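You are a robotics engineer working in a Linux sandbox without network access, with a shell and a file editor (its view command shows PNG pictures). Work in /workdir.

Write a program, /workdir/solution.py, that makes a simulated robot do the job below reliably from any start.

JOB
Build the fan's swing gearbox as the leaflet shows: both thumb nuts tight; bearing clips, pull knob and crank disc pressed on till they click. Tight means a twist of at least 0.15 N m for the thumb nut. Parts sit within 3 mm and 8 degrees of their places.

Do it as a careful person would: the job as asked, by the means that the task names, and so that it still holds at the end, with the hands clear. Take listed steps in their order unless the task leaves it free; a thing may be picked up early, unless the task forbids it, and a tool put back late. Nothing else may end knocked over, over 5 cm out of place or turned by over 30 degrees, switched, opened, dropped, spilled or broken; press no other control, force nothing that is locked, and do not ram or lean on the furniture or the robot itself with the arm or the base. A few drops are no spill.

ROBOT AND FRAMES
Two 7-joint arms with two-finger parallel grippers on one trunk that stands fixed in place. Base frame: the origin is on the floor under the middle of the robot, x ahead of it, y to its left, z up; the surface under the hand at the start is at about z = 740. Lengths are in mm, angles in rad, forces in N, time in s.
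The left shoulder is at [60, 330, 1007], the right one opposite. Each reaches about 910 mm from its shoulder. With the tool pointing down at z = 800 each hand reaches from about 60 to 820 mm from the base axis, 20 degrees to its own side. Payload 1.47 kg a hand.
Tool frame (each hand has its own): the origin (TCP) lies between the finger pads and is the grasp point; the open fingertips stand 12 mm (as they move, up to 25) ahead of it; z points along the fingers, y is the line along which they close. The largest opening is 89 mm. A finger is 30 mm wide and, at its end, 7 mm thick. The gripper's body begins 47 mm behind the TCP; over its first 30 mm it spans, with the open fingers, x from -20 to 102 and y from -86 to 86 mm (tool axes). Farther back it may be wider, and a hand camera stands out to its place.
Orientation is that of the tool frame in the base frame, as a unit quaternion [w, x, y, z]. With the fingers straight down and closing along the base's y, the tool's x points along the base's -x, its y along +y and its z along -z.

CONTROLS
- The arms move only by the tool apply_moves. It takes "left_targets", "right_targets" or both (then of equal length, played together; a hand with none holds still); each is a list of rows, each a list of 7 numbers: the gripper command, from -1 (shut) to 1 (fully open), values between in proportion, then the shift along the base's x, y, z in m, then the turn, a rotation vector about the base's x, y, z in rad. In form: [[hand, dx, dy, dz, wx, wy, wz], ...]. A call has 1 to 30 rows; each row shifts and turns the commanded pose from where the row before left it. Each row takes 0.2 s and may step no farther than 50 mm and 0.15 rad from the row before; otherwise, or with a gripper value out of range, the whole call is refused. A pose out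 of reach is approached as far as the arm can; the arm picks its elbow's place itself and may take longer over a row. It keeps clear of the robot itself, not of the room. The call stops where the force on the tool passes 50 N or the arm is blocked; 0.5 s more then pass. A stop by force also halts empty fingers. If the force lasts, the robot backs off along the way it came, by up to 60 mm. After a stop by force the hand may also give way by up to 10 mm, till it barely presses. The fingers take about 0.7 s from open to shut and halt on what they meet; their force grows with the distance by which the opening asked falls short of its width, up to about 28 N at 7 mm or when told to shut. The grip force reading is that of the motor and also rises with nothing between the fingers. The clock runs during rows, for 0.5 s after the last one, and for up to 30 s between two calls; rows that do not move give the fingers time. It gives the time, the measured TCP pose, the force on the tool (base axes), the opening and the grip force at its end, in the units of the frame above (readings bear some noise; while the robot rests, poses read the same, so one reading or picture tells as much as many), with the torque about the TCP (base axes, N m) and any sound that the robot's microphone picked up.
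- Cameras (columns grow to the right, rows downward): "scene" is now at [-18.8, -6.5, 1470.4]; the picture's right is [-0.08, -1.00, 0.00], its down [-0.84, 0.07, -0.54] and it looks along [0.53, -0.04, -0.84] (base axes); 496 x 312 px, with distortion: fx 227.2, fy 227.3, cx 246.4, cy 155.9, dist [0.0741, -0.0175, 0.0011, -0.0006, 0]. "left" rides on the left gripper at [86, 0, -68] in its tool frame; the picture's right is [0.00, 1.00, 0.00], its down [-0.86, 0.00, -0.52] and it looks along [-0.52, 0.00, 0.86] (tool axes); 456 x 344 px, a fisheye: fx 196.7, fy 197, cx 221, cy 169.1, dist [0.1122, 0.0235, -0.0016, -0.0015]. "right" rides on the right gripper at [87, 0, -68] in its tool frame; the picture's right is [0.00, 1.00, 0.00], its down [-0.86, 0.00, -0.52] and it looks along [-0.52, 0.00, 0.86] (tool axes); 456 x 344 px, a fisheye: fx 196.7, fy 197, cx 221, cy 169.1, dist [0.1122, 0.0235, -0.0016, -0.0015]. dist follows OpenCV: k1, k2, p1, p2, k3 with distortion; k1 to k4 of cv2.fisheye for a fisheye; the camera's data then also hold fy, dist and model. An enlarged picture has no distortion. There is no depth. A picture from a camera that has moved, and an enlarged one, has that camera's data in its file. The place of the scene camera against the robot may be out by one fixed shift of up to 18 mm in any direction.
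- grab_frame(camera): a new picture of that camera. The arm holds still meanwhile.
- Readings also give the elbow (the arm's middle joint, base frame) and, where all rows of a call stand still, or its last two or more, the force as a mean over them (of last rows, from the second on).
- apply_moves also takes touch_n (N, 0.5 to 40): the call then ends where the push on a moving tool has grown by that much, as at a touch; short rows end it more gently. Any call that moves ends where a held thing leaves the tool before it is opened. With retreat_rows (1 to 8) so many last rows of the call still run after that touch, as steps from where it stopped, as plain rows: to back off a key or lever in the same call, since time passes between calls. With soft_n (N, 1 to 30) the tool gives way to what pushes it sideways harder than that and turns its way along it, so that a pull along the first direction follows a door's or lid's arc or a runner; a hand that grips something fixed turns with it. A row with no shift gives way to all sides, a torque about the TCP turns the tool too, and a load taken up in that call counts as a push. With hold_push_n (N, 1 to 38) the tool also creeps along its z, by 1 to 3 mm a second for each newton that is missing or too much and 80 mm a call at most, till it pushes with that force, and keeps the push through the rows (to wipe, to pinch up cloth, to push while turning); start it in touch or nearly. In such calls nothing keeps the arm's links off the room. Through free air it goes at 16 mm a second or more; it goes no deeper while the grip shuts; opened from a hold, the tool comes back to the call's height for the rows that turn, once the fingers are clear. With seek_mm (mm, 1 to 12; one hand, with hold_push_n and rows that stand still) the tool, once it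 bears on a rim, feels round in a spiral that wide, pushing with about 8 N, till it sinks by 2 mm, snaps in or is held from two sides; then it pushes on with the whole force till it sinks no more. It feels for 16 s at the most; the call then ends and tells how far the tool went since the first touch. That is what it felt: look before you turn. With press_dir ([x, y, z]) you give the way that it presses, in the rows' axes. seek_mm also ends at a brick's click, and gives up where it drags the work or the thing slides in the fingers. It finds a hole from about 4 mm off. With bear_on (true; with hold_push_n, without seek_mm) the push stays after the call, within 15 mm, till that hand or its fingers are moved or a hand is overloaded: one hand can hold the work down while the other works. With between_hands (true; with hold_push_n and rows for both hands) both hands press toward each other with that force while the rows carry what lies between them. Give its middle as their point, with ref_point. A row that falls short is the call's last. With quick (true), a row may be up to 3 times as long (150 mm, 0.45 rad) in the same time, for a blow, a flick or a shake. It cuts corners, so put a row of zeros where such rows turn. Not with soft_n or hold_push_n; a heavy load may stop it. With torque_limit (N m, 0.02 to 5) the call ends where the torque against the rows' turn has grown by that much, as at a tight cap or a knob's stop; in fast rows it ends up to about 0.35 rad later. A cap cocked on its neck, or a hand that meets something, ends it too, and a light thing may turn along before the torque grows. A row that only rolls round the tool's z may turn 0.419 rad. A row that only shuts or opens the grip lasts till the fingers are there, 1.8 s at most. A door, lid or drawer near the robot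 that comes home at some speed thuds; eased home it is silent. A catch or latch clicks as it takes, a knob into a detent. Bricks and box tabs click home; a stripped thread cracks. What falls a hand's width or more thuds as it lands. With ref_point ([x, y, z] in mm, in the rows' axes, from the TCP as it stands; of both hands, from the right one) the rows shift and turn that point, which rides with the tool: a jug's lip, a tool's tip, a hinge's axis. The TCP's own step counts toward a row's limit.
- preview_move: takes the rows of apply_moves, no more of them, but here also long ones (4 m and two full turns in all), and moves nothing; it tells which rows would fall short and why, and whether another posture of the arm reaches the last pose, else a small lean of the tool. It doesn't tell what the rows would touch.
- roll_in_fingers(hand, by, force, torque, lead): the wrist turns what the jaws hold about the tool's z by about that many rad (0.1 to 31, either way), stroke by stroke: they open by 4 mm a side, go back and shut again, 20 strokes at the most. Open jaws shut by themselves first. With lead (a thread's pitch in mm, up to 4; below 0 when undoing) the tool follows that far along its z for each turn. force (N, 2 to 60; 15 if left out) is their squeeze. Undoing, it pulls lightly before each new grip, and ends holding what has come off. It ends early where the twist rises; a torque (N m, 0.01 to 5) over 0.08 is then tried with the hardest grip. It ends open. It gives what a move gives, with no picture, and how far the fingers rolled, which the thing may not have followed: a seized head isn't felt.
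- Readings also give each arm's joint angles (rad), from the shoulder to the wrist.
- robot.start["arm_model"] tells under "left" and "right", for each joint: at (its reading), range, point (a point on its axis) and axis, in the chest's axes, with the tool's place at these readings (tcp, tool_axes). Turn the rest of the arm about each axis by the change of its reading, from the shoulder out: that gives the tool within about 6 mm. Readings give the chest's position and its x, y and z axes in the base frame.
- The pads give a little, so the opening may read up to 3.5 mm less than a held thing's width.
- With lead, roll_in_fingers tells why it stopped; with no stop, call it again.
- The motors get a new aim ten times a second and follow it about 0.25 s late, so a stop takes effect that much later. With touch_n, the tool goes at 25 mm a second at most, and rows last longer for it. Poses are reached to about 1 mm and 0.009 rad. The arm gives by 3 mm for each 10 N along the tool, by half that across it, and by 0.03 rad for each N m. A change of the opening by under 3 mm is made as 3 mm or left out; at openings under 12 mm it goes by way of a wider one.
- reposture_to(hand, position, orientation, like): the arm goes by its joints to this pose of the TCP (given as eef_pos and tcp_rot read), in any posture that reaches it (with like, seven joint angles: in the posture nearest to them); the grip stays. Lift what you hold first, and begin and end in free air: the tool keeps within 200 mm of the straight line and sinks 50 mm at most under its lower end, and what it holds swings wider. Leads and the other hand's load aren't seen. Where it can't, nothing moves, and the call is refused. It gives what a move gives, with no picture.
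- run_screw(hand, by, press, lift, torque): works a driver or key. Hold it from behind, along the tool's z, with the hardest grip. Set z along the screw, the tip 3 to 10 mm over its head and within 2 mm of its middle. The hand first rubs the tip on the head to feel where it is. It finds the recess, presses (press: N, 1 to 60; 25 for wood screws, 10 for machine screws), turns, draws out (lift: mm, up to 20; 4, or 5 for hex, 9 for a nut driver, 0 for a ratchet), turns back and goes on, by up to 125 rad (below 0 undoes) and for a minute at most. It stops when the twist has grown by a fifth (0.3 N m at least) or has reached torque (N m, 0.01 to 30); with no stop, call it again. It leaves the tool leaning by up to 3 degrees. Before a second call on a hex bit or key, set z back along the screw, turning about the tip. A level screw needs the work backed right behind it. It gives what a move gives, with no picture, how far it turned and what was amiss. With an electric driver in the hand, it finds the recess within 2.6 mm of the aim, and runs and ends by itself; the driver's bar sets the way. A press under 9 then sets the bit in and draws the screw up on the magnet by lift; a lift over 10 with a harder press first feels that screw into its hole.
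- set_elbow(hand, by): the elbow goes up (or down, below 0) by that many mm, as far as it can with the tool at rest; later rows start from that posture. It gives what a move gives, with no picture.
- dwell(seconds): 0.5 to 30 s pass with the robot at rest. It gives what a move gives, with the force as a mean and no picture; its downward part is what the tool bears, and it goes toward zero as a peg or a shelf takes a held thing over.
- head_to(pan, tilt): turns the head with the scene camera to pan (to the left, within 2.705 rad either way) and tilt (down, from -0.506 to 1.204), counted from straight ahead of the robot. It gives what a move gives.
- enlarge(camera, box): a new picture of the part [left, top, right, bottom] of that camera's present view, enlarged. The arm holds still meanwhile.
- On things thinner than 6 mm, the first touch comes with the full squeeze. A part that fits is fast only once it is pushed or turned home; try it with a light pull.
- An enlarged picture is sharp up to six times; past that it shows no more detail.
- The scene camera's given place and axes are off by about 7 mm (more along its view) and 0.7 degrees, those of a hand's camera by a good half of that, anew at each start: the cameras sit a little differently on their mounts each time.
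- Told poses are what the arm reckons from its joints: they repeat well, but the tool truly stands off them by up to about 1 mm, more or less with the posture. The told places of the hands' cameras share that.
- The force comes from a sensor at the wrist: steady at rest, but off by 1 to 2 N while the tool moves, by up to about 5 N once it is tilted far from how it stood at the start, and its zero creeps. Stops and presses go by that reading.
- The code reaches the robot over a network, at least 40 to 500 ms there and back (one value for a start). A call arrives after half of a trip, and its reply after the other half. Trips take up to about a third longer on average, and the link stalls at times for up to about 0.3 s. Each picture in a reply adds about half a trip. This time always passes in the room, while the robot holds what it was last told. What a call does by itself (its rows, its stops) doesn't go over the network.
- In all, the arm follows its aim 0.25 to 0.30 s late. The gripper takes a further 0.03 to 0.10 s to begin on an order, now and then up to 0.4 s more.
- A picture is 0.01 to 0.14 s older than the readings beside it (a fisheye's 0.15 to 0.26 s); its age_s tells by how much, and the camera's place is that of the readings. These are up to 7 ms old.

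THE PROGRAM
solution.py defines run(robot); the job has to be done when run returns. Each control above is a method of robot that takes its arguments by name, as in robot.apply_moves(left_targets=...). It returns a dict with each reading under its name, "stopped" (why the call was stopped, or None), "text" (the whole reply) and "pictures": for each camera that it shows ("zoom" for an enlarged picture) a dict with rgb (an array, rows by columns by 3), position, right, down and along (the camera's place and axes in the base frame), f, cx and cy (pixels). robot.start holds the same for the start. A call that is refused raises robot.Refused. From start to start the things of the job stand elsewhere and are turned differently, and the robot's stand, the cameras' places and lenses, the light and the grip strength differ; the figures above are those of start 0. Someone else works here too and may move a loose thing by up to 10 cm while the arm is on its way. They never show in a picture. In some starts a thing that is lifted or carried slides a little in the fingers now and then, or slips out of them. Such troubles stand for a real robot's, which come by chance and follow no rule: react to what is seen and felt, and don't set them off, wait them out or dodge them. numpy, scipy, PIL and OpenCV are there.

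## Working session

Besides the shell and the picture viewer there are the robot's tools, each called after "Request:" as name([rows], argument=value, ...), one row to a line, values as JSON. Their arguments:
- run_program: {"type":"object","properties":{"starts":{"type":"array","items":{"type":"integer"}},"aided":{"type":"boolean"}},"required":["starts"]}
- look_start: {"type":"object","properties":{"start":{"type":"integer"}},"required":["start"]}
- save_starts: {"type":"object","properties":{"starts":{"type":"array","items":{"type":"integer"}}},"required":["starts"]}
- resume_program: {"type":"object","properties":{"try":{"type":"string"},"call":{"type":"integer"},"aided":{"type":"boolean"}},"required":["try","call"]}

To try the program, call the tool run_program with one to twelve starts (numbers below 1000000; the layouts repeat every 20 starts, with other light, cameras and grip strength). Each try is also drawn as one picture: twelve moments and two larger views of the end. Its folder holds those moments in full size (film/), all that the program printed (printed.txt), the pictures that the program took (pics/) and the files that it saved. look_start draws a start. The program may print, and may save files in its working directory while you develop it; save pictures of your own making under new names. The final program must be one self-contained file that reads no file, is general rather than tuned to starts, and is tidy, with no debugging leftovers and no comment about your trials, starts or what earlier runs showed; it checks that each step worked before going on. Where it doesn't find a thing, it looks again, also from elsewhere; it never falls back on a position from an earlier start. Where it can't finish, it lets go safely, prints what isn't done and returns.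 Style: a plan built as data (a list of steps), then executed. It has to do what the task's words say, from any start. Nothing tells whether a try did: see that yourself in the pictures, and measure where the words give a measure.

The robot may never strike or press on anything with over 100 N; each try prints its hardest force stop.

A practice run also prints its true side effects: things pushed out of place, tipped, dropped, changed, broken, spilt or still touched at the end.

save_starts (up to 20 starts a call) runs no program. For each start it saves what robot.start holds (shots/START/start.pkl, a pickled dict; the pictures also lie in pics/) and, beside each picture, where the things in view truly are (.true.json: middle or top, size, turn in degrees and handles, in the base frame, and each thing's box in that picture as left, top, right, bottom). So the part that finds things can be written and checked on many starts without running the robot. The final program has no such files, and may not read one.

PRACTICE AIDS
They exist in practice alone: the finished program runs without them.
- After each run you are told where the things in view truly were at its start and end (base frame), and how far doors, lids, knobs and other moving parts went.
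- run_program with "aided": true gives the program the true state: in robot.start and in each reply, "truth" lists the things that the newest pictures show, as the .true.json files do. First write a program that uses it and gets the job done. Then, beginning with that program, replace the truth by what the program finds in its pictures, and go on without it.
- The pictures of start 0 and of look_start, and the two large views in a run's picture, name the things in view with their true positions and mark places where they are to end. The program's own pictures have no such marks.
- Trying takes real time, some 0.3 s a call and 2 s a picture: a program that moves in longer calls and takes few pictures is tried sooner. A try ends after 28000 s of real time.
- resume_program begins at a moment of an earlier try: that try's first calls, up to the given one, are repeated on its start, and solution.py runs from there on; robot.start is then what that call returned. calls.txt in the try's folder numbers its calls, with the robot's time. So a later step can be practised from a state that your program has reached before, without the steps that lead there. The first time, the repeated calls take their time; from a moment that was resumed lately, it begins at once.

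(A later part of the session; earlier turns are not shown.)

```bash
cd /workdir && cat src/e_vision.py src/f_hand.py
```

```text
# ---------------------------------------------------------------- seeing

@dataclass(eq=False)
class Thing:
    """A part, or anything else that has a shape, where it was last seen."""
    kind: Kind
    pose: np.ndarray

    @property
    def middle(self):
        return carry(self.pose, self.kind.shape.middle)

    @property
    def points(self):
        return carry(self.pose, self.kind.shape.points)

    @property
    def lowest(self):
        return self.points[:, 2].min()

    def moved(self, by):
        return Thing(self.kind, by @ self.pose)

    def turned(self, by):
        """The thing turned about its middle."""
        return self.moved(with_point_at(by, self.middle, self.middle))

    def set_at(self, place):
        """The thing with its middle over a place, and its lowest point level with it."""
        return self.moved(shift(place - np.r_[self.middle[:2], self.lowest]))

    def distance(self, points, limit):
        return self.kind.shape.distance(carry(inverse(self.pose), points), limit)

    def hides(self, points, eye):
        back = inverse(self.pose)
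        return self.kind.shape.hides(carry(back, points), carry(back, eye))


BOARD_BLUE = np.array([0.79, 1.0, 1.23])
FAINT_EDGE = 0.03
TOOTH_BLUR = 1.1


def ramp(values, zero, one):
    return np.clip((values - zero) / (one - zero), 0, 1)


def likeness(rgb, colour):
    """How well each pixel fits a colour, from 0 to 1."""
    red, green, blue = np.moveaxis(np.log(rgb + 6), -1, 0)
    warmth, lime, light = red - blue, green - (red + blue) / 2, rgb[..., 1]
    neutral = ramp(warmth, -0.26, -0.12) * ramp(warmth, 0.44, 0.3) * ramp(np.abs(lime), 0.2, 0.1)
    yellow = ramp(lime, 0.11, 0.2) * ramp(warmth, 0.1, 0.4)
    return {
        "blue": lambda: ramp(warmth, -0.1, -0.22) * ramp(light, 20, 40),
        "green": lambda: ramp(lime - 0.4 * np.maximum(warmth, 0), 0.12, 0.3),
        "red": lambda: ramp(lime, -0.05, -0.18) * ramp(warmth, 0.1, 0.4),
        "yellow": lambda: yellow,
        "brass": lambda: np.maximum(yellow, 0.7 * ramp(light, 225, 250)),
        "white": lambda: neutral * ramp(light, 40, 110),
        "grey": lambda: neutral * ramp(light, 25, 55),
        "black": lambda: np.maximum(neutral * ramp(light, 150, 100), ramp(light, 45, 25)),
    }[colour]()


def sample(image, pixels):
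    """The image's values at a two-dimensional array of pixel positions; zero outside."""
    return cv2.remap(image, pixels.astype(np.float32), None, cv2.INTER_LINEAR)


def edge_tensor(rgb, blur):
    """For each pixel its squared relative contrast, as a vector at twice the gradient's angle and as a number."""
    smooth = cv2.GaussianBlur(rgb, (0, 0), blur)
    dx, dy = cv2.Sobel(smooth, -1, 1, 0), cv2.Sobel(smooth, -1, 0, 1)
    xx, xy, yy = [cv2.transform(product, np.ones((1, 3))) for product in (dx * dx, dx * dy, dy * dy)]
    light = cv2.GaussianBlur(smooth[..., 1], (0, 0), 3 * blur) + 50
    return np.dstack([xx - yy, 2 * xy, xx + yy]) * ((blur ** 2 + 1) / 64 / light[..., None] ** 2)


def doubled(normals):
    return np.c_[normals[:, 0] ** 2 - normals[:, 1] ** 2, 2 * normals[:, 0] * normals[:, 1]]


def camera_pose(picture):
    return shift(picture["position"]) @ turn(rotvec(np.column_stack([picture[k] for k in ("right", "down", "along")])))


class View:
    """A picture without distortion, the pose of the camera that took it, and the things that may block its sight."""

    def __init__(self, picture, correction=np.eye(4), gains=1.0, screens=()):
        self.rgb = (picture["rgb"] * gains).astype(np.float32)
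        self.focal = picture["f"]
        self.centre = np.array([picture["cx"], picture["cy"]])
        self.size = np.array(self.rgb.shape[1::-1])
        self.pose = camera_pose(picture) @ correction
        self.eye = self.pose[:3, 3]
        self.screens = list(screens)
        self.emphasis = (1, 1)
        self.maps = {}

    def project(self, points):
        local = (points - self.eye) @ self.pose[:3, :3]
        return self.centre + self.focal * local[..., :2] / np.maximum(local[..., 2:], 1)

    def on_level(self, pixels, z):
        """Where the rays of pixels come to a height."""
        rays = (pixels - self.centre) / self.focal @ self.pose[:3, :2].T + self.pose[:3, 2]
        return self.eye + rays * (z - self.eye[2]) / np.minimum(rays[..., 2:], -1e-3)

    def scale(self, point):
        """Pixels for each mm at a point."""
        return self.focal / max((point - self.eye) @ self.pose[:3, 2], 30)

    def shows(self, points, margin=3):
        pixels = self.project(points)
        return ((pixels > margin) & (pixels < self.size - margin)).all(-1)

    def map(self, function, argument):
        """A function of the whole picture, worked out once."""
        if (function, argument) not in self.maps:
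            self.maps[function, argument] = function(self.rgb, argument)
        return self.maps[function, argument]

    def features(self, colour, zoom):
        """The picture shrunk by zoom, as edge directions and likeness to a colour."""
        smooth = cv2.GaussianBlur(np.dstack([self.rgb, self.map(likeness, colour)]), (0, 0), 0.45 / zoom)
        small = cv2.warpAffine(smooth, np.eye(2, 3) * zoom, (self.size * zoom).astype(int).tolist())
        tensor = edge_tensor(small[..., :3], 0.6)
        return np.dstack([tensor[..., :2] / (tensor[..., 2:] + (2 * FAINT_EDGE) ** 2), small[..., 3]])

    def silhouette(self, thing):
        body = np.zeros(self.size[::-1], np.uint8)
        for hull in thing.kind.shape.hulls:
            corners = np.clip(self.project(carry(thing.pose, hull)), -2000, 2000)
            cv2.fillConvexPoly(body, cv2.convexHull(np.round(corners).astype(np.int32)), 1)
        return body


class Outline:
    """Those edges of a thing that a view should show. On the silhouette the normals point outward."""

    def __init__(self, view, thing):
        self.view = view
        self.colour = thing.kind.colour
        self.scale = view.scale(thing.middle)
        rows = thing.kind.shape.edges(carry(inverse(thing.pose), view.eye))
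        points = carry(thing.pose, rows[:, :3])
        keep = np.flatnonzero(view.shows(points))
        for screen in [thing] + view.screens:
            keep = keep[~screen.hides(points[keep], view.eye)]
        self.points, self.soft = points[keep], rows[keep, 6] > 0
        self.pixels = view.project(self.points)
        along = view.project(self.points + 0.1 * rows[keep, 3:6] @ thing.pose[:3, :3].T) - self.pixels
        self.normals = unit(along[:, ::-1] * [-1, 1])
        self.lengths = 10 * norm(along) / self.scale * norm(self.normals * view.emphasis)
        self.outer = np.zeros(len(keep), bool)
        if len(keep):
            before, behind = self.across(view.silhouette(thing), np.outer(1.6 + 0.7 * self.scale * self.soft, [-1, 1])).T
            self.normals[behind > before] *= -1
            self.outer = behind != before

    def across(self, image, steps):
        return sample(image, self.pixels[:, None] + self.normals[:, None] * steps[..., None])

    def edges(self, reach):
        """The edges met along each normal within a reach in mm: their offsets, their strengths from 0 to 1,
        and how far the part's colour ends at them."""
        stride = max(0.7, reach * self.scale / 25)
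        steps = np.arange(-int(reach * self.scale / stride) - 3, int(reach * self.scale / stride) + 4) * stride
        tensor = self.across(self.view.map(edge_tensor, 1), steps)
        if self.soft.any():
            blurred = self.view.map(edge_tensor, max(1, round(TOOTH_BLUR * self.scale)))
            tensor[self.soft] = self.across(blurred, steps)[self.soft]
        along_normal = (tensor[..., :2] * doubled(self.normals)[:, None]).sum(2)
        contrast = np.sqrt(np.maximum(along_normal - 0.3 * tensor[..., 2], 0))
        before, at, after = contrast[:, :-2], contrast[:, 1:-1], contrast[:, 2:]
        peak = (at > before) & (at >= after)
        offsets = steps[1:-1] + peak * stride / 2 * (after - before) / np.maximum(2 * at - before - after, 1e-9)
        apart = 1 + self.scale * (0.5 + 0.7 * self.soft[:, None])
        inside, outside = [self.across(self.view.map(likeness, self.colour), offsets + side * apart) for side in (-1, 1)]
        return offsets / self.scale, peak * at ** 2 / (at ** 2 + FAINT_EDGE ** 2), inside - outside

    def slack(self):
        """How far an edge may lie off its stroke, in mm."""
        return (0.2 + 0.7 / self.scale + 0.4 * self.soft)[:, None]


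def evidence(thing, views):
    """The share of the thing's edges that the views show, that of its silhouette's colour, and the edges' length."""
    sums = np.array([0, 5.0, 0, 5.0])
    for outline in (Outline(view, thing) for view in views):
        if len(outline.points):
            offsets, strengths, contrast = outline.edges(1.5)
            met = (strengths * np.exp(-0.5 * (offsets / outline.slack()) ** 2)).max(1)
            rim = outline.lengths * outline.outer
            sums += met @ outline.lengths, outline.lengths.sum(), contrast[:, offsets.shape[1] // 2] @ rim, rim.sum()
    return sums[0] / sums[1], sums[2] / sums[3], sums[1]


def refine(thing, views, spread, reach, axes=np.eye(4)):
    """The thing moved so that its outline lies on the edges found within reach (mm) of it.

    spread is how far it may be expected to shift along the three axes, and to turn about them.
    """
    frame = with_point_at(axes, 0 * X, thing.middle)
    local = inverse(frame) @ thing.pose
    moved = np.zeros(6)
    for span in sorted({reach, max(reach / 2, 1), 1}, reverse=True):
        rows = []
        for outline in (Outline(view, thing) for view in views):
            if len(outline.points):
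                moves = outline.view.project(outline.points + 0.01 * frame[:3, :3].T[:, None]) - outline.pixels
                slopes = (moves * outline.normals).sum(2).T / (0.01 * outline.scale)
                slopes = np.c_[slopes, np.cross(carry(inverse(frame), outline.points), slopes)] * spread
                offsets, strengths, contrast = outline.edges(span + 0.3)
                strengths[outline.outer] *= 0.4 + 2 * np.maximum(contrast[outline.outer], 0)
                rows.append((slopes, offsets, strengths, outline.slack(), outline.lengths[:, None]))
        step = np.zeros(6)
        for blur in span * np.geomspace(0.5, 0.1, 5):
            matrix, pull = np.eye(6), -moved
            for slopes, offsets, strengths, slack, lengths in rows:
                misses = offsets - (slopes @ step)[:, None]
                shares = strengths * np.exp(-0.5 * misses ** 2 / (blur ** 2 + 0.6 * slack ** 2))
                shares *= 0.5 * lengths / ((shares.sum(1, keepdims=True) + 0.2) * slack ** 2)
                matrix += slopes.T * shares.sum(1) @ slopes
                pull += slopes.T @ (shares * offsets).sum(1)
            step = np.linalg.solve(matrix, pull)
        moved += step
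        frame = frame @ shift((step * spread)[:3]) @ turn((step * spread)[3:])
        thing = Thing(thing.kind, frame @ local)
    return thing


def stencil(outline, zoom):
    """Weights for the edge directions and the colour along an outline in its view shrunk by zoom, and their corner."""
    pixels = outline.pixels * zoom
    corner = np.floor(pixels.min(0)) - 3
    weights = np.zeros((*(pixels.max(0) - corner + 4).astype(int)[::-1], 3), np.float32)

    def add(layers, side, values):
        np.add.at(weights[..., layers], tuple(np.round(pixels - corner + side * outline.normals).astype(int).T[::-1]), values)
    add(slice(2), 0, doubled(outline.normals) * outline.lengths[:, None])
    add(2, -1.6, outline.lengths * outline.outer)
    add(2, 1.6, -outline.lengths * outline.outer)
    return weights, corner


def search(kind, views, poses, offsets, grain):
    """Scores each pose at the best of the offsets. Gives (score, thing) pairs, the best first."""
    middle = Thing(kind, poses[0]).middle
    layers = []
    for view in views:
        zoom = min(1.0, 1 / (grain * view.scale(middle)))
        shifts = np.round((view.project(middle + offsets) - view.project(middle)) * zoom).astype(int)
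        layers.append((view, zoom, view.features(kind.colour, zoom), shifts.min(0), shifts - shifts.min(0)))
    found = []
    for pose in poses:
        total, length = np.zeros(len(offsets)), 20
        for view, zoom, features, first, shifts in layers:
            outline = Outline(view, Thing(kind, pose))
            if len(outline.points):
                weights, corner = stencil(outline, zoom)
                size = (weights.shape[1::-1] + shifts.max(0)).tolist()
                window = cv2.warpAffine(features, np.c_[np.eye(2), -corner - first], size, flags=cv2.INTER_NEAREST)
                total += cv2.matchTemplate(window, weights, cv2.TM_CCORR)[shifts[:, 1], shifts[:, 0]]
                length += outline.lengths.sum()
        found.append((total.max() / length ** 0.5, Thing(kind, shift(offsets[total.argmax()]) @ pose)))
    return sorted(found, key=lambda pair: -pair[0])


@lru_cache(maxsize=None)
def stances(kind, leaning):
    """The ways a part can be turned when it lies flat, or, if leaning, at all."""
    spacing = 26 * DEG if leaning else min(18 * DEG, 4.5 / kind.shape.reach ** 0.9)
    ups = list(kind.ups)
    if leaning:
        ups += list(unit(grid((3, 3, 3), 1) + 1e-3))
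    kept = np.zeros((0, 4, 4))
    for up, yaw in itertools.product(ups, np.linspace(0, 2 * np.pi, 2 * int(np.pi / spacing), endpoint=False)):
        pose = turn(Z * yaw) @ swing(up, Z)
        if (kind.misfit(kept, pose) > 0.9 * spacing).all():
            kept = np.r_[kept, [pose]]
    return kept


def highest_scoring(pairs):
    return max(pairs, key=lambda pair: pair[0], default=(0, None))


def merit(thing, views):
    """How well the views bear a thing out: the more edges the better, where it is there at all."""
    edges, colour, length = evidence(thing, views)
    return (edges + 0.5 * colour - 0.4) * length ** 0.5


def borne_out(thing, views, strictness=1.0):
    edges, colour, length = evidence(thing, views)
    return (length > 2 * thing.kind.shape.reach and colour > 0.25 * strictness
            and edges + 0.5 * colour > thing.kind.least_clarity * strictness)


def settled(thing, views):
    """The ways to take a fit, each with its likelihood: as leaning, and as lying flat if it nearly does."""
    up = max((thing.pose[:3, :3] @ same[:3, :3] @ up for same in thing.kind.symmetries for up in thing.kind.ups),
             key=lambda axis: axis[2])
    if angle_between(up, Z) * thing.kind.shape.reach > 2:
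        yield 0.85 - 0.08 * (thing.kind.lean(thing.pose) > 100 * DEG), thing
    if angle_between(up, Z) < 13 * DEG:
        thing, rise = thing.turned(swing(up, Z)), 2
        level = min((TABLE_Z, BOARD_Z), key=lambda z: abs(thing.lowest - z))
        if thing.lowest < level + 5:
            thing, rise = thing.moved(shift(Z * (level - thing.lowest))), 0.02
        thing = refine(thing, views, [2, 2, rise, 0, 0, 0.1], 1 + 2 * thing.kind.grain)
        if rise < 1 or thing.lowest > level + 4:
            yield 1 - 0.05 * (thing.kind.lean(thing.pose) > 0.1) - 0.04 * rise, thing


def squared_up(thing):
    """A round part turned about its own axis so that its x or z axis points up as far as it can."""
    axis = thing.kind.round_about
    if axis is None or abs(thing.pose[2, :3] @ axis) > 0.9999:
        return thing
    up = thing.pose[2, :3]
    return Thing(thing.kind, thing.pose @ turn(Z * heading(up) if axis[2] else Y * np.arctan2(up[0], up[2])))


def lookalikes(thing):
    """Poses in which a part looks much the same: tipped a little about its top or its lower half, or spun."""
    upmost = np.abs(thing.pose[2, :3]).argmax()
    up = thing.pose[:3, upmost] * np.sign(thing.pose[2, upmost])
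    top, low = thing.middle + np.outer([0.5, -0.2], up) * np.ptp(thing.kind.shape.box[:, upmost])
    turns = [(way * angle, pivot) for way in SPINS[::3, :3, 0] for angle in (0.08, 0.2) for pivot in (top, low)]
    turns += [(up * angle, top) for angle in np.arange(0, 360, 8) * DEG if thing.kind.round_about is None]
    return [thing.moved(with_point_at(turn(vector), pivot, pivot)) for vector, pivot in turns]


def locate(kind, views, place, radius, highest, possible):
    """The best possible fit of a loose part near a place, with its score; highest is how high its foot may be."""
    best = {}

    def try_from(starts, reach=3 * kind.grain):
        for start in starts:
            free = squared_up(refine(start, views, [3, 3, 3, 0.2, 0.2, 0.2], reach))
            for odds, fit in [*settled(free, views), *settled(start, views)]:
                sort = odds < 0.86, round(kind.lean(fit.pose) / (90 * DEG) - 0.15)
                if possible(fit):
                    best[sort] = highest_scoring([best.get(sort, (0, None)), (odds * merit(fit, views), fit)])
        return highest_scoring(best.values())

    level = (TABLE_Z + highest) / 2
    small = kind.shape.reach < 40
    score, thing = 0, None
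    for leaning, again in ((False, False), (False, True), (True, False))[:2 + small]:
        centre, span = (thing.middle, radius / 2) if again and thing else (place, radius)
        offsets = grid((span, span, highest - level + 2), 1.2 * kind.grain)
        poses = [Thing(kind, stance).set_at(np.r_[centre[:2], level]).pose for stance in stances(kind, leaning)]
        ranked = [start for _, start in search(kind, views, poses, offsets, kind.grain)]
        score, thing = try_from([*itertools.islice(filter(possible, ranked), 4)]
                                + [start for start in ranked if start.pose[2, 2] > 0.7][:3])
    tried = []
    for sort in list(best) * 3 if small else ():
        if best[sort][0] > max(0.65 * score, 3) and best[sort][1] not in tried:
            tried.append(best[sort][1])
            score, thing = try_from(sorted(lookalikes(tried[-1]), key=lambda start: -merit(start, views))[:4], 1.5)
    return score, thing


def track(thing, views, radius, spread=(2, 2, 0, 0, 0, 0.1)):
    """A thing found again where it was or, if that fits clearly better, after a slide of up to radius."""
    stayed = refine(thing, views, spread, 2)
    grain = thing.kind.grain
    start = search(thing.kind, views, [thing.pose], grid((radius, radius, 0), grain / 1.5), grain)[0][1]
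    if norm(start.middle - stayed.middle) < grain + 0.5:
        return stayed
    slid = refine(start, views, spread, 2.5 * grain)
    return slid if 0.82 * merit(slid, views) > merit(stayed, views) else stayed


def in_fingers(held, view, pads):
    """A held part fitted as it was or, if that fits clearly better, after a slide and a turn between the pads.

    One view cannot tell how far away the part is, so it is only moved across the line of sight.
    """
    view.emphasis = (0.15, 1)
    ray = (held.middle - view.eye) @ pads[:3, :3]
    axes = pads @ turn(Y * np.arctan2(ray[0], ray[2]))
    stayed = refine(held, [view], [0.5, 0.1, 0, 0, 0.002, 0], 1.5, axes)
    poses = [pads @ turn(Y * pitch) @ inverse(pads) @ held.pose for pitch in np.arange(-30, 31, 3) * DEG]
    poses = [held.pose] + [pose for pose in poses if held.kind.misfit(pose, held.pose) > DEG]
    ranked = search(held.kind, [view], poses, np.outer(np.arange(-6, 14, 0.5), pads[:3, 2]), held.kind.grain)
    slid = [refine(start, [view], [1, 0.1, 0, 0, 0.05, 0], 1.5, axes) for _, start in ranked[:3]]
    return max([stayed] + slid, key=lambda fit: evidence(fit, [view])[0] + 0.17 * (fit is stayed))


# ---------------------------------------------------------------- cameras and hands

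class Camera:
    """One of the robot's cameras, with what has been learned about its mounting and its colour cast."""

    def __init__(self, robot, name):
        self.robot = robot
        self.name = name
        self.lens = robot.start["pictures"][name]
        self.correction = np.eye(4)
        self.gains = np.ones(3)

    def look(self, pose, point, size, screens=()):
        """An enlarged view, size mm wide, of a point; pose is the camera's as the robot tells it."""
        lens = self.lens
        matrix = np.array([[lens["f"], 0, lens["cx"]], [0, lens["fy"], lens["cy"]], [0, 0, 1]])
        rim = carry(inverse(pose @ self.correction), point) + size / 2 * np.array([-X, -Y, X, Y])
        project = cv2.fisheye.projectPoints if lens["model"] == "fisheye" else cv2.projectPoints
        pixels = project(rim[None], 0 * X, 0 * X, matrix, np.array(lens["dist"], float))[0].reshape(4, 2)
        limits = np.array(lens["rgb"].shape[1::-1])
        first = np.clip(pixels.min(0), 0, limits - 30)
        box = np.r_[first, np.clip(pixels.max(0), first + 30, limits)].tolist()
        picture = self.robot.enlarge(camera=self.name, box=box)["pictures"]["zoom"]
        return View(picture, self.correction, self.gains, screens)

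    def balance(self, view):
        """Takes out the colour cast, by the board's blue in a view."""
        blue = view.rgb[(view.rgb[..., 2] > 1.15 * view.rgb[..., 0]) & (view.rgb[..., 1] > 50)]
        if len(blue) > 2000:
            self.gains = self.gains * BOARD_BLUE / np.median(blue / blue[:, 1:2], 0)


def line(start, end, stride, sweep=None):
    """Poses from start (left out) to end, in a straight line; sweep is the turn about the vertical."""
    if sweep is None:
        sweep = wrap(yaw_of(end) - yaw_of(start))
    lean = rotvec(inverse(start) @ turn(-Z * sweep) @ end)
    way = end[:3, 3] - start[:3, 3]
    count = 1 + int(max(norm(way) / stride, (abs(sweep) + norm(lean)) / 0.145))
    return [with_point_at(turn(Z * sweep * s) @ start @ turn(lean * s), 0 * X, start[:3, 3] + way * s)
            for s in np.arange(1, count + 1) / count]


def gap_between(a, b):
    """How far apart two tool poses are, a turn counted as the way of a point 50 mm off."""
    return max(norm(a[:3, 3] - b[:3, 3]), 50 * norm(rotvec(inverse(a) @ b)))


class Hand:
    """Moves one hand and keeps its latest readings. load is what it holds, in the tool's frame."""

    def __init__(self, robot, side, sounds):
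        self.robot = robot
        self.side = side
        self.shoulder = carry(MIRROR[side], SHOULDER)
        self.parking = MIRROR[side] @ shift([380, -560, 1020]) @ attitude(1.2) @ MIRROR[side]
        self.sounds = sounds
        self.note(robot.start)
        self.easy_joints = self.joints
        self.aim = self.pose
        self.grip = self.opening
        self.load = self.slipped = None
        self.missed = []
        self.camera = Camera(robot, side)
        self.mount = inverse(self.pose) @ camera_pose(self.camera.lens)

    def note(self, reply):
        def reading(name):
            return np.array(reply[f"{self.side}_{name}"], float)
        self.pose = shift(reading("eef_pos")) @ turn(Rotation.from_quat(np.roll(reading("tcp_rot"), -1)).as_rotvec())
        self.opening = float(reading("opening"))
        self.force = reading("ft_force")
        self.torque = reading("ft_torque")
        self.joints = reading("joint angles")
        self.sounds += [row for row in reply["text"].splitlines() if row.startswith("heard")]
        return reply

    def look(self, point, size, screens=()):
        fingers = Thing(Kind("fingers", "black", finger_shape(round(self.opening, 1))), self.pose)
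        return self.camera.look(self.pose @ self.mount, point, size, [fingers, *screens])

    def load_hides(self, points):
        """Whether the load is in the way of the camera's sight of points in the tool's frame."""
        return self.load and self.load.hides(points, self.mount[:3, 3]).any()

    def follow(self, path, **options):
        """Moves through the poses, one row each. Returns why it was stopped, or None."""
        for first in range(0, len(path), 30):
            poses = [self.aim] + path[first:first + 30]
            grip = np.clip(2 * self.grip / FULL_OPENING - 1, -1, 1)
            rows = [np.r_[grip, (b[:3, 3] - a[:3, 3]) / 1000, rotvec(b @ inverse(a))].tolist()
                    for a, b in zip(poses, poses[1:])]
            stopped = self.note(self.robot.apply_moves(**{f"{self.side}_targets": rows}, **options))["stopped"]
            self.aim = self.pose if stopped else poses[-1]
            if self.load and self.opening < self.grip + 1.5:
                self.slipped, self.load = self.load, None
                raise Setback(f"the {self.slipped.kind.name} slipped from the fingers")
            if stopped:
                return stopped
        return None

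    def open_to(self, opening):
        if abs(opening - self.grip) > 0.3:
            self.grip = opening
            self.follow([self.aim] * 2)

    def move(self, path):
        """Moves through free air. True if the tool ends where it should."""
        goal = path[-1]
        for attempt in range(4):
            stopped = self.follow(path + [goal])
            if stopped:
                raise Setback(f"the {self.side} hand was stopped: {stopped}")
            miss = gap_between(self.pose, goal)
            if miss < 0.9 + 0.5 * attempt:
                return True
            if miss > 4:
                self.note(self.robot.set_elbow(hand=self.side, by=200))
            elif attempt == 0:
                self.follow([goal] * 2)
            self.aim = self.pose
            path = line(self.aim, goal, 20)
        return False

    def untangle(self):
        """Takes the hand high over the table, and there brings the arm into an easy posture by its joints."""
        place = self.parking[:3, 3] * [1, 0.5, 1] + Z * 40
        level = upright(self.aim, self.aim[2, 3] + 30)
        above = upright(self.aim, place[2])
        self.follow(line(self.aim, level, 30) + line(level, above, 30) + line(above, with_point_at(above, 0 * X, place), 30))
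        orientation = np.roll(Rotation.from_matrix(self.parking[:3, :3]).as_quat(), 1)
        self.note(self.robot.reposture_to(hand=self.side, position=place.tolist(),
                                          orientation=orientation.tolist(), like=self.easy_joints.tolist()))
        self.aim = self.pose

    def strain(self, pose):
        """How hard a tool pose is for the arm; the more so over or under one that it did not get to."""
        near = [gap_between(shift(Z * (missed[2, 3] - pose[2, 3])) @ pose, missed) < 25 for missed in self.missed]
        return posture(self.side, pose)[0] + 8 * sum(near)

    def feel_to(self, goal, touch=3.0, stride=4.0):
        """Moves slowly in a straight line till it touches something. True if it did."""
        return self.follow(line(self.aim, goal, stride), touch_n=touch) is not None

    def feel_round(self, width):
        """Bears down lightly and feels round till the load sinks."""
        self.follow([self.aim] * 2, hold_push_n=5, seek_mm=width, press_dir=[0, 0, -1])
        self.aim = self.pose

    def sweep_to(self, goal):
        """The turn about the vertical that leads to the goal without winding up the wrist."""
        swing_round = wrap(heading(goal[:3, 3] - self.shoulder) - heading(self.pose[:3, 3] - self.shoulder))
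        likely = swing_round + MIRROR[self.side][1, 1] * (self.joints[6] - posture(self.side, goal)[1])
        return likely + wrap(yaw_of(goal) - yaw_of(self.aim) - likely)
```

```bash
cd /workdir && cat src/g_bench.py src/h_plan.py
```

```text
# ---------------------------------------------------------------- what is known of the table

class Bench:
    """Where everything was last seen. The fitted parts are kept by seat, in the case's frame."""

    def __init__(self, board, leaflet, case):
        self.board = board
        self.leaflet = leaflet
        self.gearbox = case
        self.fitted = {}
        self.loose = []

    @property
    def fixtures(self):
        return Thing(FIXTURES, self.board.pose)

    def standing(self, without=None):
        """The things on the board."""
        return [thing for thing in [self.fixtures, self.gearbox] + self.loose if thing is not without]

    def near(self, place, radius, without=None):
        return [thing for thing in self.standing(without) if thing.distance(place[None], radius)[0] < radius]

    def forget(self, thing):
        self.loose = [other for other in self.loose if other is not thing]

    def has_room(self, thing):
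        """Whether a part can be where it seems to be, with all else that is known."""
        off_board = (np.abs(carry(inverse(self.board.pose), thing.middle)[:2]) > BOARD_HALF + 3).any()
        if thing.lowest < TABLE_Z - 3 or (off_board and thing.lowest > TABLE_Z + 4):
            return False
        core = carry(thing.pose, thing.kind.shape.core)
        return all((other.distance(core, 0) < 0).mean() < 0.4 for other in self.standing(thing) + [self.board])

    def tallest(self):
        return max(BOARD_Z + 56, self.gearbox.points[:, 2].max())

    def on_table(self, points):
        """Which points lie where a loose part can: on the board, or on the table round it."""
        x, y, _ = np.moveaxis(carry(inverse(self.board.pose), points), -1, 0)
        behind, along, _ = np.moveaxis(carry(inverse(self.leaflet.pose), points), -1, 0)
        return (x > -202) & (x < 300) & (y > -407) & (y < 475) & ((behind < -8) | (np.abs(along) > 225))

    def record(self, seat, part):
        """Notes the part that sits in a seat, or None, and so what the gearbox looks like."""
        self.fitted.pop(seat, None)
        if part:
            self.fitted[seat] = part.moved(inverse(self.gearbox.pose))
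        solids = list(CASE.shape.solids)
        for thing in self.fitted.values():
            for solid in map(copy.copy, thing.kind.shape.solids):
                solid.pose = thing.pose @ solid.pose
                solids.append(solid)
        self.gearbox.kind = replace(CASE, name="gearbox", shape=Shape(*solids))

    def clearance(self, balls, poses, without=None, limit=4.0):
        """For each pose of a set of balls, how far they stay from everything, counted up to the limit."""
        poses = np.reshape(poses, (-1, 4, 4))
        least = np.full(len(poses), float(limit))
        points = balls[balls[:, 3] == 0]
        for group in (points[::11], balls[balls[:, 3] > 0], points):
            free = least > 0
            if not len(group) or not free.any():
                continue
            centres = group[:, :3] @ np.swapaxes(poses[free, :3, :3], 1, 2) + poses[free, None, :3, 3]
            far = limit + group[:, 3].max()
            gaps = np.minimum(centres[..., 2] - TABLE_Z, self.leaflet.distance(centres, far + 7) - 7)
            low = centres[..., 2] - group[:, 3] < self.tallest() + limit
            if low.any():
                lows = centres[low]
                middle, radius = (lows.min(0) + lows.max(0)) / 2, norm(np.ptp(lows, axis=0)) / 2 + far
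                things = [self.board] + self.near(middle, radius, without)
                gaps[low] = np.min([gaps[low]] + [thing.distance(lows, far) for thing in things], 0)
            least[free] = np.minimum(least[free], (gaps - group[:, 3]).min(-1))
        return least

    def free_spots(self, place, room):
        """Three places on the board with about so much room round them, and not far from a place."""
        spots = carry(self.board.pose, grid((120, 340, 0), 20))
        gaps = np.min([thing.distance(spots + Z * 3, room) for thing in self.standing()], 0)
        border = (BOARD_HALF - np.abs(carry(inverse(self.board.pose), spots)[:, :2])).min(1)
        chosen = []
        for spot in spots[np.argsort(norm(spots - place) / 12 - np.minimum(gaps, border))]:
            if all(norm(spot - other) > 100 for other in chosen):
                chosen.append(spot)
        return chosen[:3]


def overview(robot):
    """The board, the leaflet and the case as the scene camera shows them."""
    camera = Camera(robot, "scene")
    for pan, tilt in ((0, 0.9), (0, 1.15), (0.35, 0.8), (-0.35, 0.8)):
        robot.head_to(pan=pan, tilt=tilt)
        pose = camera_pose(robot.grab_frame(camera="scene")["pictures"]["scene"])
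        view = camera.look(pose, carry(pose, Z * 900), 1500)
        blue = cv2.morphologyEx((view.map(likeness, "blue") > 0.3).astype(np.uint8), cv2.MORPH_OPEN, np.ones((3, 3)))
        patches = cv2.findContours(blue, cv2.RETR_EXTERNAL, cv2.CHAIN_APPROX_SIMPLE)[0]
        if not patches:
            continue
        rim = view.on_level(max(patches, key=cv2.contourArea)[:, 0], BOARD_Z)
        middle = np.r_[cv2.minAreaRect(rim[:, :2].astype(np.float32))[0], BOARD_Z]
        camera.balance(view)
        view = camera.look(pose, middle + [90, 0, 60], 950)
        board = loose_fit(Thing(BOARD, shift(middle)), view, np.arange(-15, 16, 3) * DEG, 40, 5.0)
        leaflet = Thing(LEAFLET, board.pose @ shift([250, 0, TABLE_Z - BOARD_Z]))
        leaflet = level_fit(leaflet, view, np.arange(-24, 25, 2) * DEG, 100, 5.0)
        if min(evidence(board, [view])[0], evidence(leaflet, [view])[0]) < 0.3:
            continue
        for y in (0, -200, 200):
            case = Thing(CASE, board.pose @ shift(Y * y))
            view = camera.look(pose, case.middle, 400)
            case = level_fit(case, view, np.arange(0, 360, 5) * DEG, 130, 2.0)
            if borne_out(case, [view]):
                level = shift([*board.pose[:2, 3], BOARD_Z]) @ turn(Z * heading(board.pose[:3, 0])) @ inverse(board.pose)
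                return Bench(board.moved(level), leaflet.moved(level), case.moved(level))
    raise CannotFinish("the board, the leaflet and the gear case are not all in sight")


def level_fit(thing, view, yaws, radius, grain):
    """A thing found in a view after a slide and a turn on the surface that it stands on."""
    for _ in range(2):
        offsets = grid((radius, radius, 0), grain / 2) @ thing.pose[:3, :3].T
        thing = search(thing.kind, [view], [thing.pose @ turn(Z * yaw) for yaw in yaws], offsets, grain)[0][1]
        radius = 5 * grain
    return refine(thing, [view], [5, 5, 0, 0, 0, 0.1], 2 * grain, thing.pose)


def loose_fit(thing, view, yaws, radius, grain):
    """A thing as it appears to a camera whose place is known only roughly."""
    ray = unit(thing.middle - view.eye)
    depths = np.linspace(-0.8, 0.8, 11) * radius
    for coarseness in (2.5, 1):
        poses = [shift(ray * depth) @ thing.pose @ turn(Z * yaw) for depth in depths for yaw in yaws]
        offsets = grid((radius, radius, 0), coarseness * grain / 2) @ view.pose[:3, :3].T
        ranked = search(thing.kind, [view], poses, offsets, coarseness * grain)
        thing, radius, yaws, depths = ranked[0][1], 4 * grain, np.array([-1, 0, 1]) * DEG, depths[2:-2]
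    spread = [5 * grain] * 3 + [0.02] * 3
    thing = max((refine(thing, [view], spread, 3 * grain) for _, thing in ranked[:5]), key=lambda fit: merit(fit, [view]))
    return refine(thing, [view], spread, grain)


def hand_eye(views, cases):
    """The camera's correction and the case's pose that explain how the case appeared, and the misfit in pixels."""
    points = CASE.shape.points[::25]
    guess = shift([*cases[0].pose[:2, 3], BOARD_Z]) @ turn(Z * heading(cases[0].pose[:3, 0]))
    spread = np.r_[[5] * 3, [0.01] * 3, 50, 50, 0.3, 0.002, 0.002, 0.5, [0.2] * 3 * len(views)]

    def unpack(values):
        rows = (values * spread).reshape(-1, 3)
        return shift(rows[0]) @ turn(rows[1]), guess @ shift(rows[2]) @ turn(rows[3]), rows[4:]

    def misses(values):
        correction, case, slips = unpack(values)
        found = [values]
        for view, seen, slip in zip(views, cases, slips):
            appears = view.pose @ inverse(view.pose @ correction) @ shift(slip) @ case
            found.append((view.project(carry(appears, points)) - view.project(carry(seen.pose, points))).ravel())
        return np.concatenate(found)
    solution = least_squares(misses, 0 * spread)
    return *unpack(solution.x)[:2], solution.fun[len(spread):].std()


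def sightings(bench, kind, views):
    """Places where the views show a patch of the kind's colour that no known thing explains, the likeliest first."""
    found = []
    for view in views:
        pixels = np.dstack(np.meshgrid(*map(np.arange, view.size)))
        scale = view.scale(view.on_level(view.size / 2, BOARD_Z))
        known = sum(view.silhouette(thing) for thing in bench.standing() + [bench.leaflet] + view.screens[:1])
        free = (cv2.dilate(known, np.ones((int(5 * scale),) * 2)) == 0) & bench.on_table(view.on_level(pixels, TABLE_Z))
        patches = cv2.morphologyEx(view.map(likeness, kind.colour) * free, cv2.MORPH_OPEN, np.ones((int(2.5 * scale),) * 2))
        patches = cv2.GaussianBlur(patches, (0, 0), 0.5 * kind.shape.reach * scale)
        peaks = (patches >= cv2.dilate(patches, np.ones((15, 15)))) & (patches > 0.06)
        found += zip(patches[peaks], view.on_level(pixels[peaks], BOARD_Z + 0.25 * kind.shape.reach + 2))
    places = [carry(bench.board.pose, hole) for hole in RACK_HOLES if kind in (STEEL_AXLE, BRASS_AXLE)]
    for _, place in sorted(found, key=lambda pair: -pair[0]):
        if all(norm(place - other) > kind.shape.reach for other in places):
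            places.append(place)
    return places


# ---------------------------------------------------------------- choosing grips

COST_LIMIT = 22.0
RELEASE_GAP = 5.0


@dataclass
class Grasp:
    """A way to pick a part up: the part's pose as it is taken to be, and the tool's pose in the part's frame."""
    cost: float = COST_LIMIT
    hand: Hand = None
    part: np.ndarray = None
    hold: np.ndarray = None
    width: float = 0.0
    opening: float = 0.0


@lru_cache(maxsize=None)
def pad_holds(width, zs, half_x, pitch):
    """Tool poses, pitched about the closing line, whose pads bear on a patch of a part, and how poorly they do."""
    patch = np.array(list(itertools.product(np.linspace(-half_x, half_x, 9), [0], np.linspace(*zs, 15))))
    tool = shift(patch.mean(0)) @ attitude(0, pitch)
    tips = grid((12, 0, 14), 1) * [1.5, 0, 1]
    x, _, z = np.moveaxis(carry(inverse(tool), patch) - tips[:, None], -1, 0)
    inside = 4.9 - corner_distance(np.abs(x) - 10.9, z + 4.9)
    weights = ramp(inside, 0, 1.5) + 1e-9
    weights /= weights.sum(1, keepdims=True)
    length = np.sqrt(12 * np.abs(weights @ np.square(patch).sum(1) - np.square(weights @ patch).sum(1)))
    depth = inside.max(1)
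    firm = (depth > 1.5) & (length > 2.2)
    holds = np.array([tool @ shift(tip - Z * tip_reach(width)) for tip in tips[firm]])
    return holds, 5 / length[firm] + 4 / depth[firm] + np.square(tips[firm] / [20, 1, 30]).sum(1)


@lru_cache(maxsize=None)
def working_balls(width, opening):
    """The room that the hand needs to shut from an opening to a width."""
    shut, wide = hand_balls(width), hand_balls(opening)
    return np.r_[shut[shut[:, 3] == 0], wide + np.outer(wide[:, 3] > 0, [0, 0, 0, 3])]


def leaning_cost(tools):
    tilt, roll = tilt_of(tools) / DEG, np.arcsin(np.minimum(np.abs(tools[..., 2, 1]), 1)) / DEG
    return np.where((tilt > -33) & (tilt < 62) & (roll < 35), (tilt / 45) ** 2 + (roll / 12) ** 2, np.inf)


def rate_holds(bench, hand, targets, holds, costs, balls, limit, slack, without=None):
    """For each hold, its cost with the part at the best of the targets, and that target's pose.

    targets is a pair of poses and their own costs. Holds that cost over the limit, or slack more than the best, get inf.
    """
    poses, rough = targets[0], targets[1] + leaning_cost(targets[0] @ holds[0])
    best, chosen = np.full(len(holds), np.inf), np.zeros(len(holds), int)
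    for index in np.argsort(rough):
        bar = np.minimum(best, min(limit, best.min() + slack)) - 0.05
        if (costs + rough[index] >= bar).all():
            break
        total = costs + rough[index] + 0.6 * hand.strain(poses[index] @ holds[costs.argmin()])
        hopeful = np.flatnonzero(total < bar)
        gaps = bench.clearance(balls, poses[index] @ holds[hopeful], without)
        total = total[hopeful] + 2 / np.maximum(gaps, 1e-3) - 0.5
        better = (total < bar[hopeful]) & (gaps > 0.3)
        best[hopeful[better]], chosen[hopeful[better]] = total[better], index
    return best, poses[chosen]


def choose_grasp(bench, hands, thing, goals, failed, limit=COST_LIMIT):
    """The best way to pick a thing up so that it can be put at one of the goals; failed lists tool poses to shun."""
    starts = thing.kind.equivalents(thing.pose)
    families = []
    for grip, pitch in itertools.product(thing.kind.grips, np.arange(-180, 180, 7.5) * DEG):
        holds, costs = pad_holds(grip.width, grip.zs, grip.half_x, pitch)
        hold = turn(Z * grip.spin) @ holds[costs.argmin()]
        shunned = np.array([sum(2.5 * (gap_between(tool, other) < 20) for other in failed) for tool in starts @ hold])
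        bound = costs.min() + leaning_cost(starts @ hold).min() + (goals[1] + leaning_cost(goals[0] @ hold)).min()
        families += [(bound + extra, grip, grip.width + gap, holds, costs + extra, shunned)
                     for gap, extra in ((14, 0), (7, 1))]
    best = Grasp(limit)
    for bound, grip, opening, holds, costs, shunned in sorted(families, key=lambda family: family[0]):
        holds = turn(Z * grip.spin) @ holds
        for hand in hands if bound < best.cost - 0.6 else ():
            picked, parts = rate_holds(bench, hand, (starts, shunned), holds, costs,
                                       working_balls(grip.width, opening), best.cost, 5, thing)
            placed, _ = rate_holds(bench, hand, goals, holds, picked,
                                   working_balls(grip.width, grip.width + RELEASE_GAP), best.cost, 0, thing)
            index = placed.argmin()
            if placed[index] < best.cost:
                best = Grasp(placed[index], hand, parts[index], holds[index], grip.width, opening)
    return best


def choose_goal(bench, hand, goals):
    """The goal that a hand gets its load to most easily; it may have to let go a little above it."""
    balls = working_balls(round(hand.opening), round(hand.opening) + RELEASE_GAP)
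    for lift in (0, 1.5, 3):
        cost, poses = rate_holds(bench, hand, (shift(Z * lift) @ goals[0], goals[1]),
                                 inverse(hand.load.pose)[None], np.zeros(1), balls, COST_LIMIT, 0)
        if cost[0] < COST_LIMIT:
            return shift(-Z * lift) @ poses[0]
    raise Setback(f"the {hand.load.kind.name} cannot be put there as it is held")


def resting_goals(bench, kind, place):
    """Poses on free spots of the board from which a part settles upright or, at a cost, on its side or head."""
    poses, costs = [], []
    for spot, up in itertools.product(bench.free_spots(place, kind.shape.reach + 60), kind.ups):
        thing = Thing(kind, turn(Y * np.pi) if up[2] < 0 else swing(up, Z)).set_at(0 * X)
        feet = thing.points[thing.points[:, 2] < 0.3]
        tipping = [(np.cross(Z, way), np.arctan2((feet @ way).max(), thing.middle[2])) for way in (X, -X, Y, -Y)]
        unsteady = max(angle for _, angle in tipping) < 15 * DEG
        leans = [(0, thing)] + [(2 * share, thing.turned(turn(axis * angle * share)).set_at(0 * X))
                                for axis, angle in tipping if angle > 15 * DEG for share in (0.25, 0.5)]
        for there in shift(spot) @ SPINS:
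            onward = 15 * unsteady if up is Z else 8 - 4 * up[2] + min(3, strain_to_right(kind, there @ thing.pose))
            poses += [there @ leaning.pose for _, leaning in leans]
            costs += [onward + cost for cost, _ in leans]
    ends = kind.symmetries if kind.round_about is not Z else kind.symmetries[::1 + kind.same_inverted]
    return np.concatenate([np.array(poses) @ end for end in ends]), np.tile(costs, len(ends))


def strain_to_right(kind, pose):
    """How hard it is for either arm to take a lying part so that it can stand it up."""
    tools = [pose @ same @ turn(Z * grip.spin) @ attitude(0, 67 * DEG) for same in kind.symmetries for grip in kind.grips]
    return min([posture(side, tool)[0] for tool in tools if leaning_cost(tool) < 1 for side in MIRROR], default=np.inf)
```

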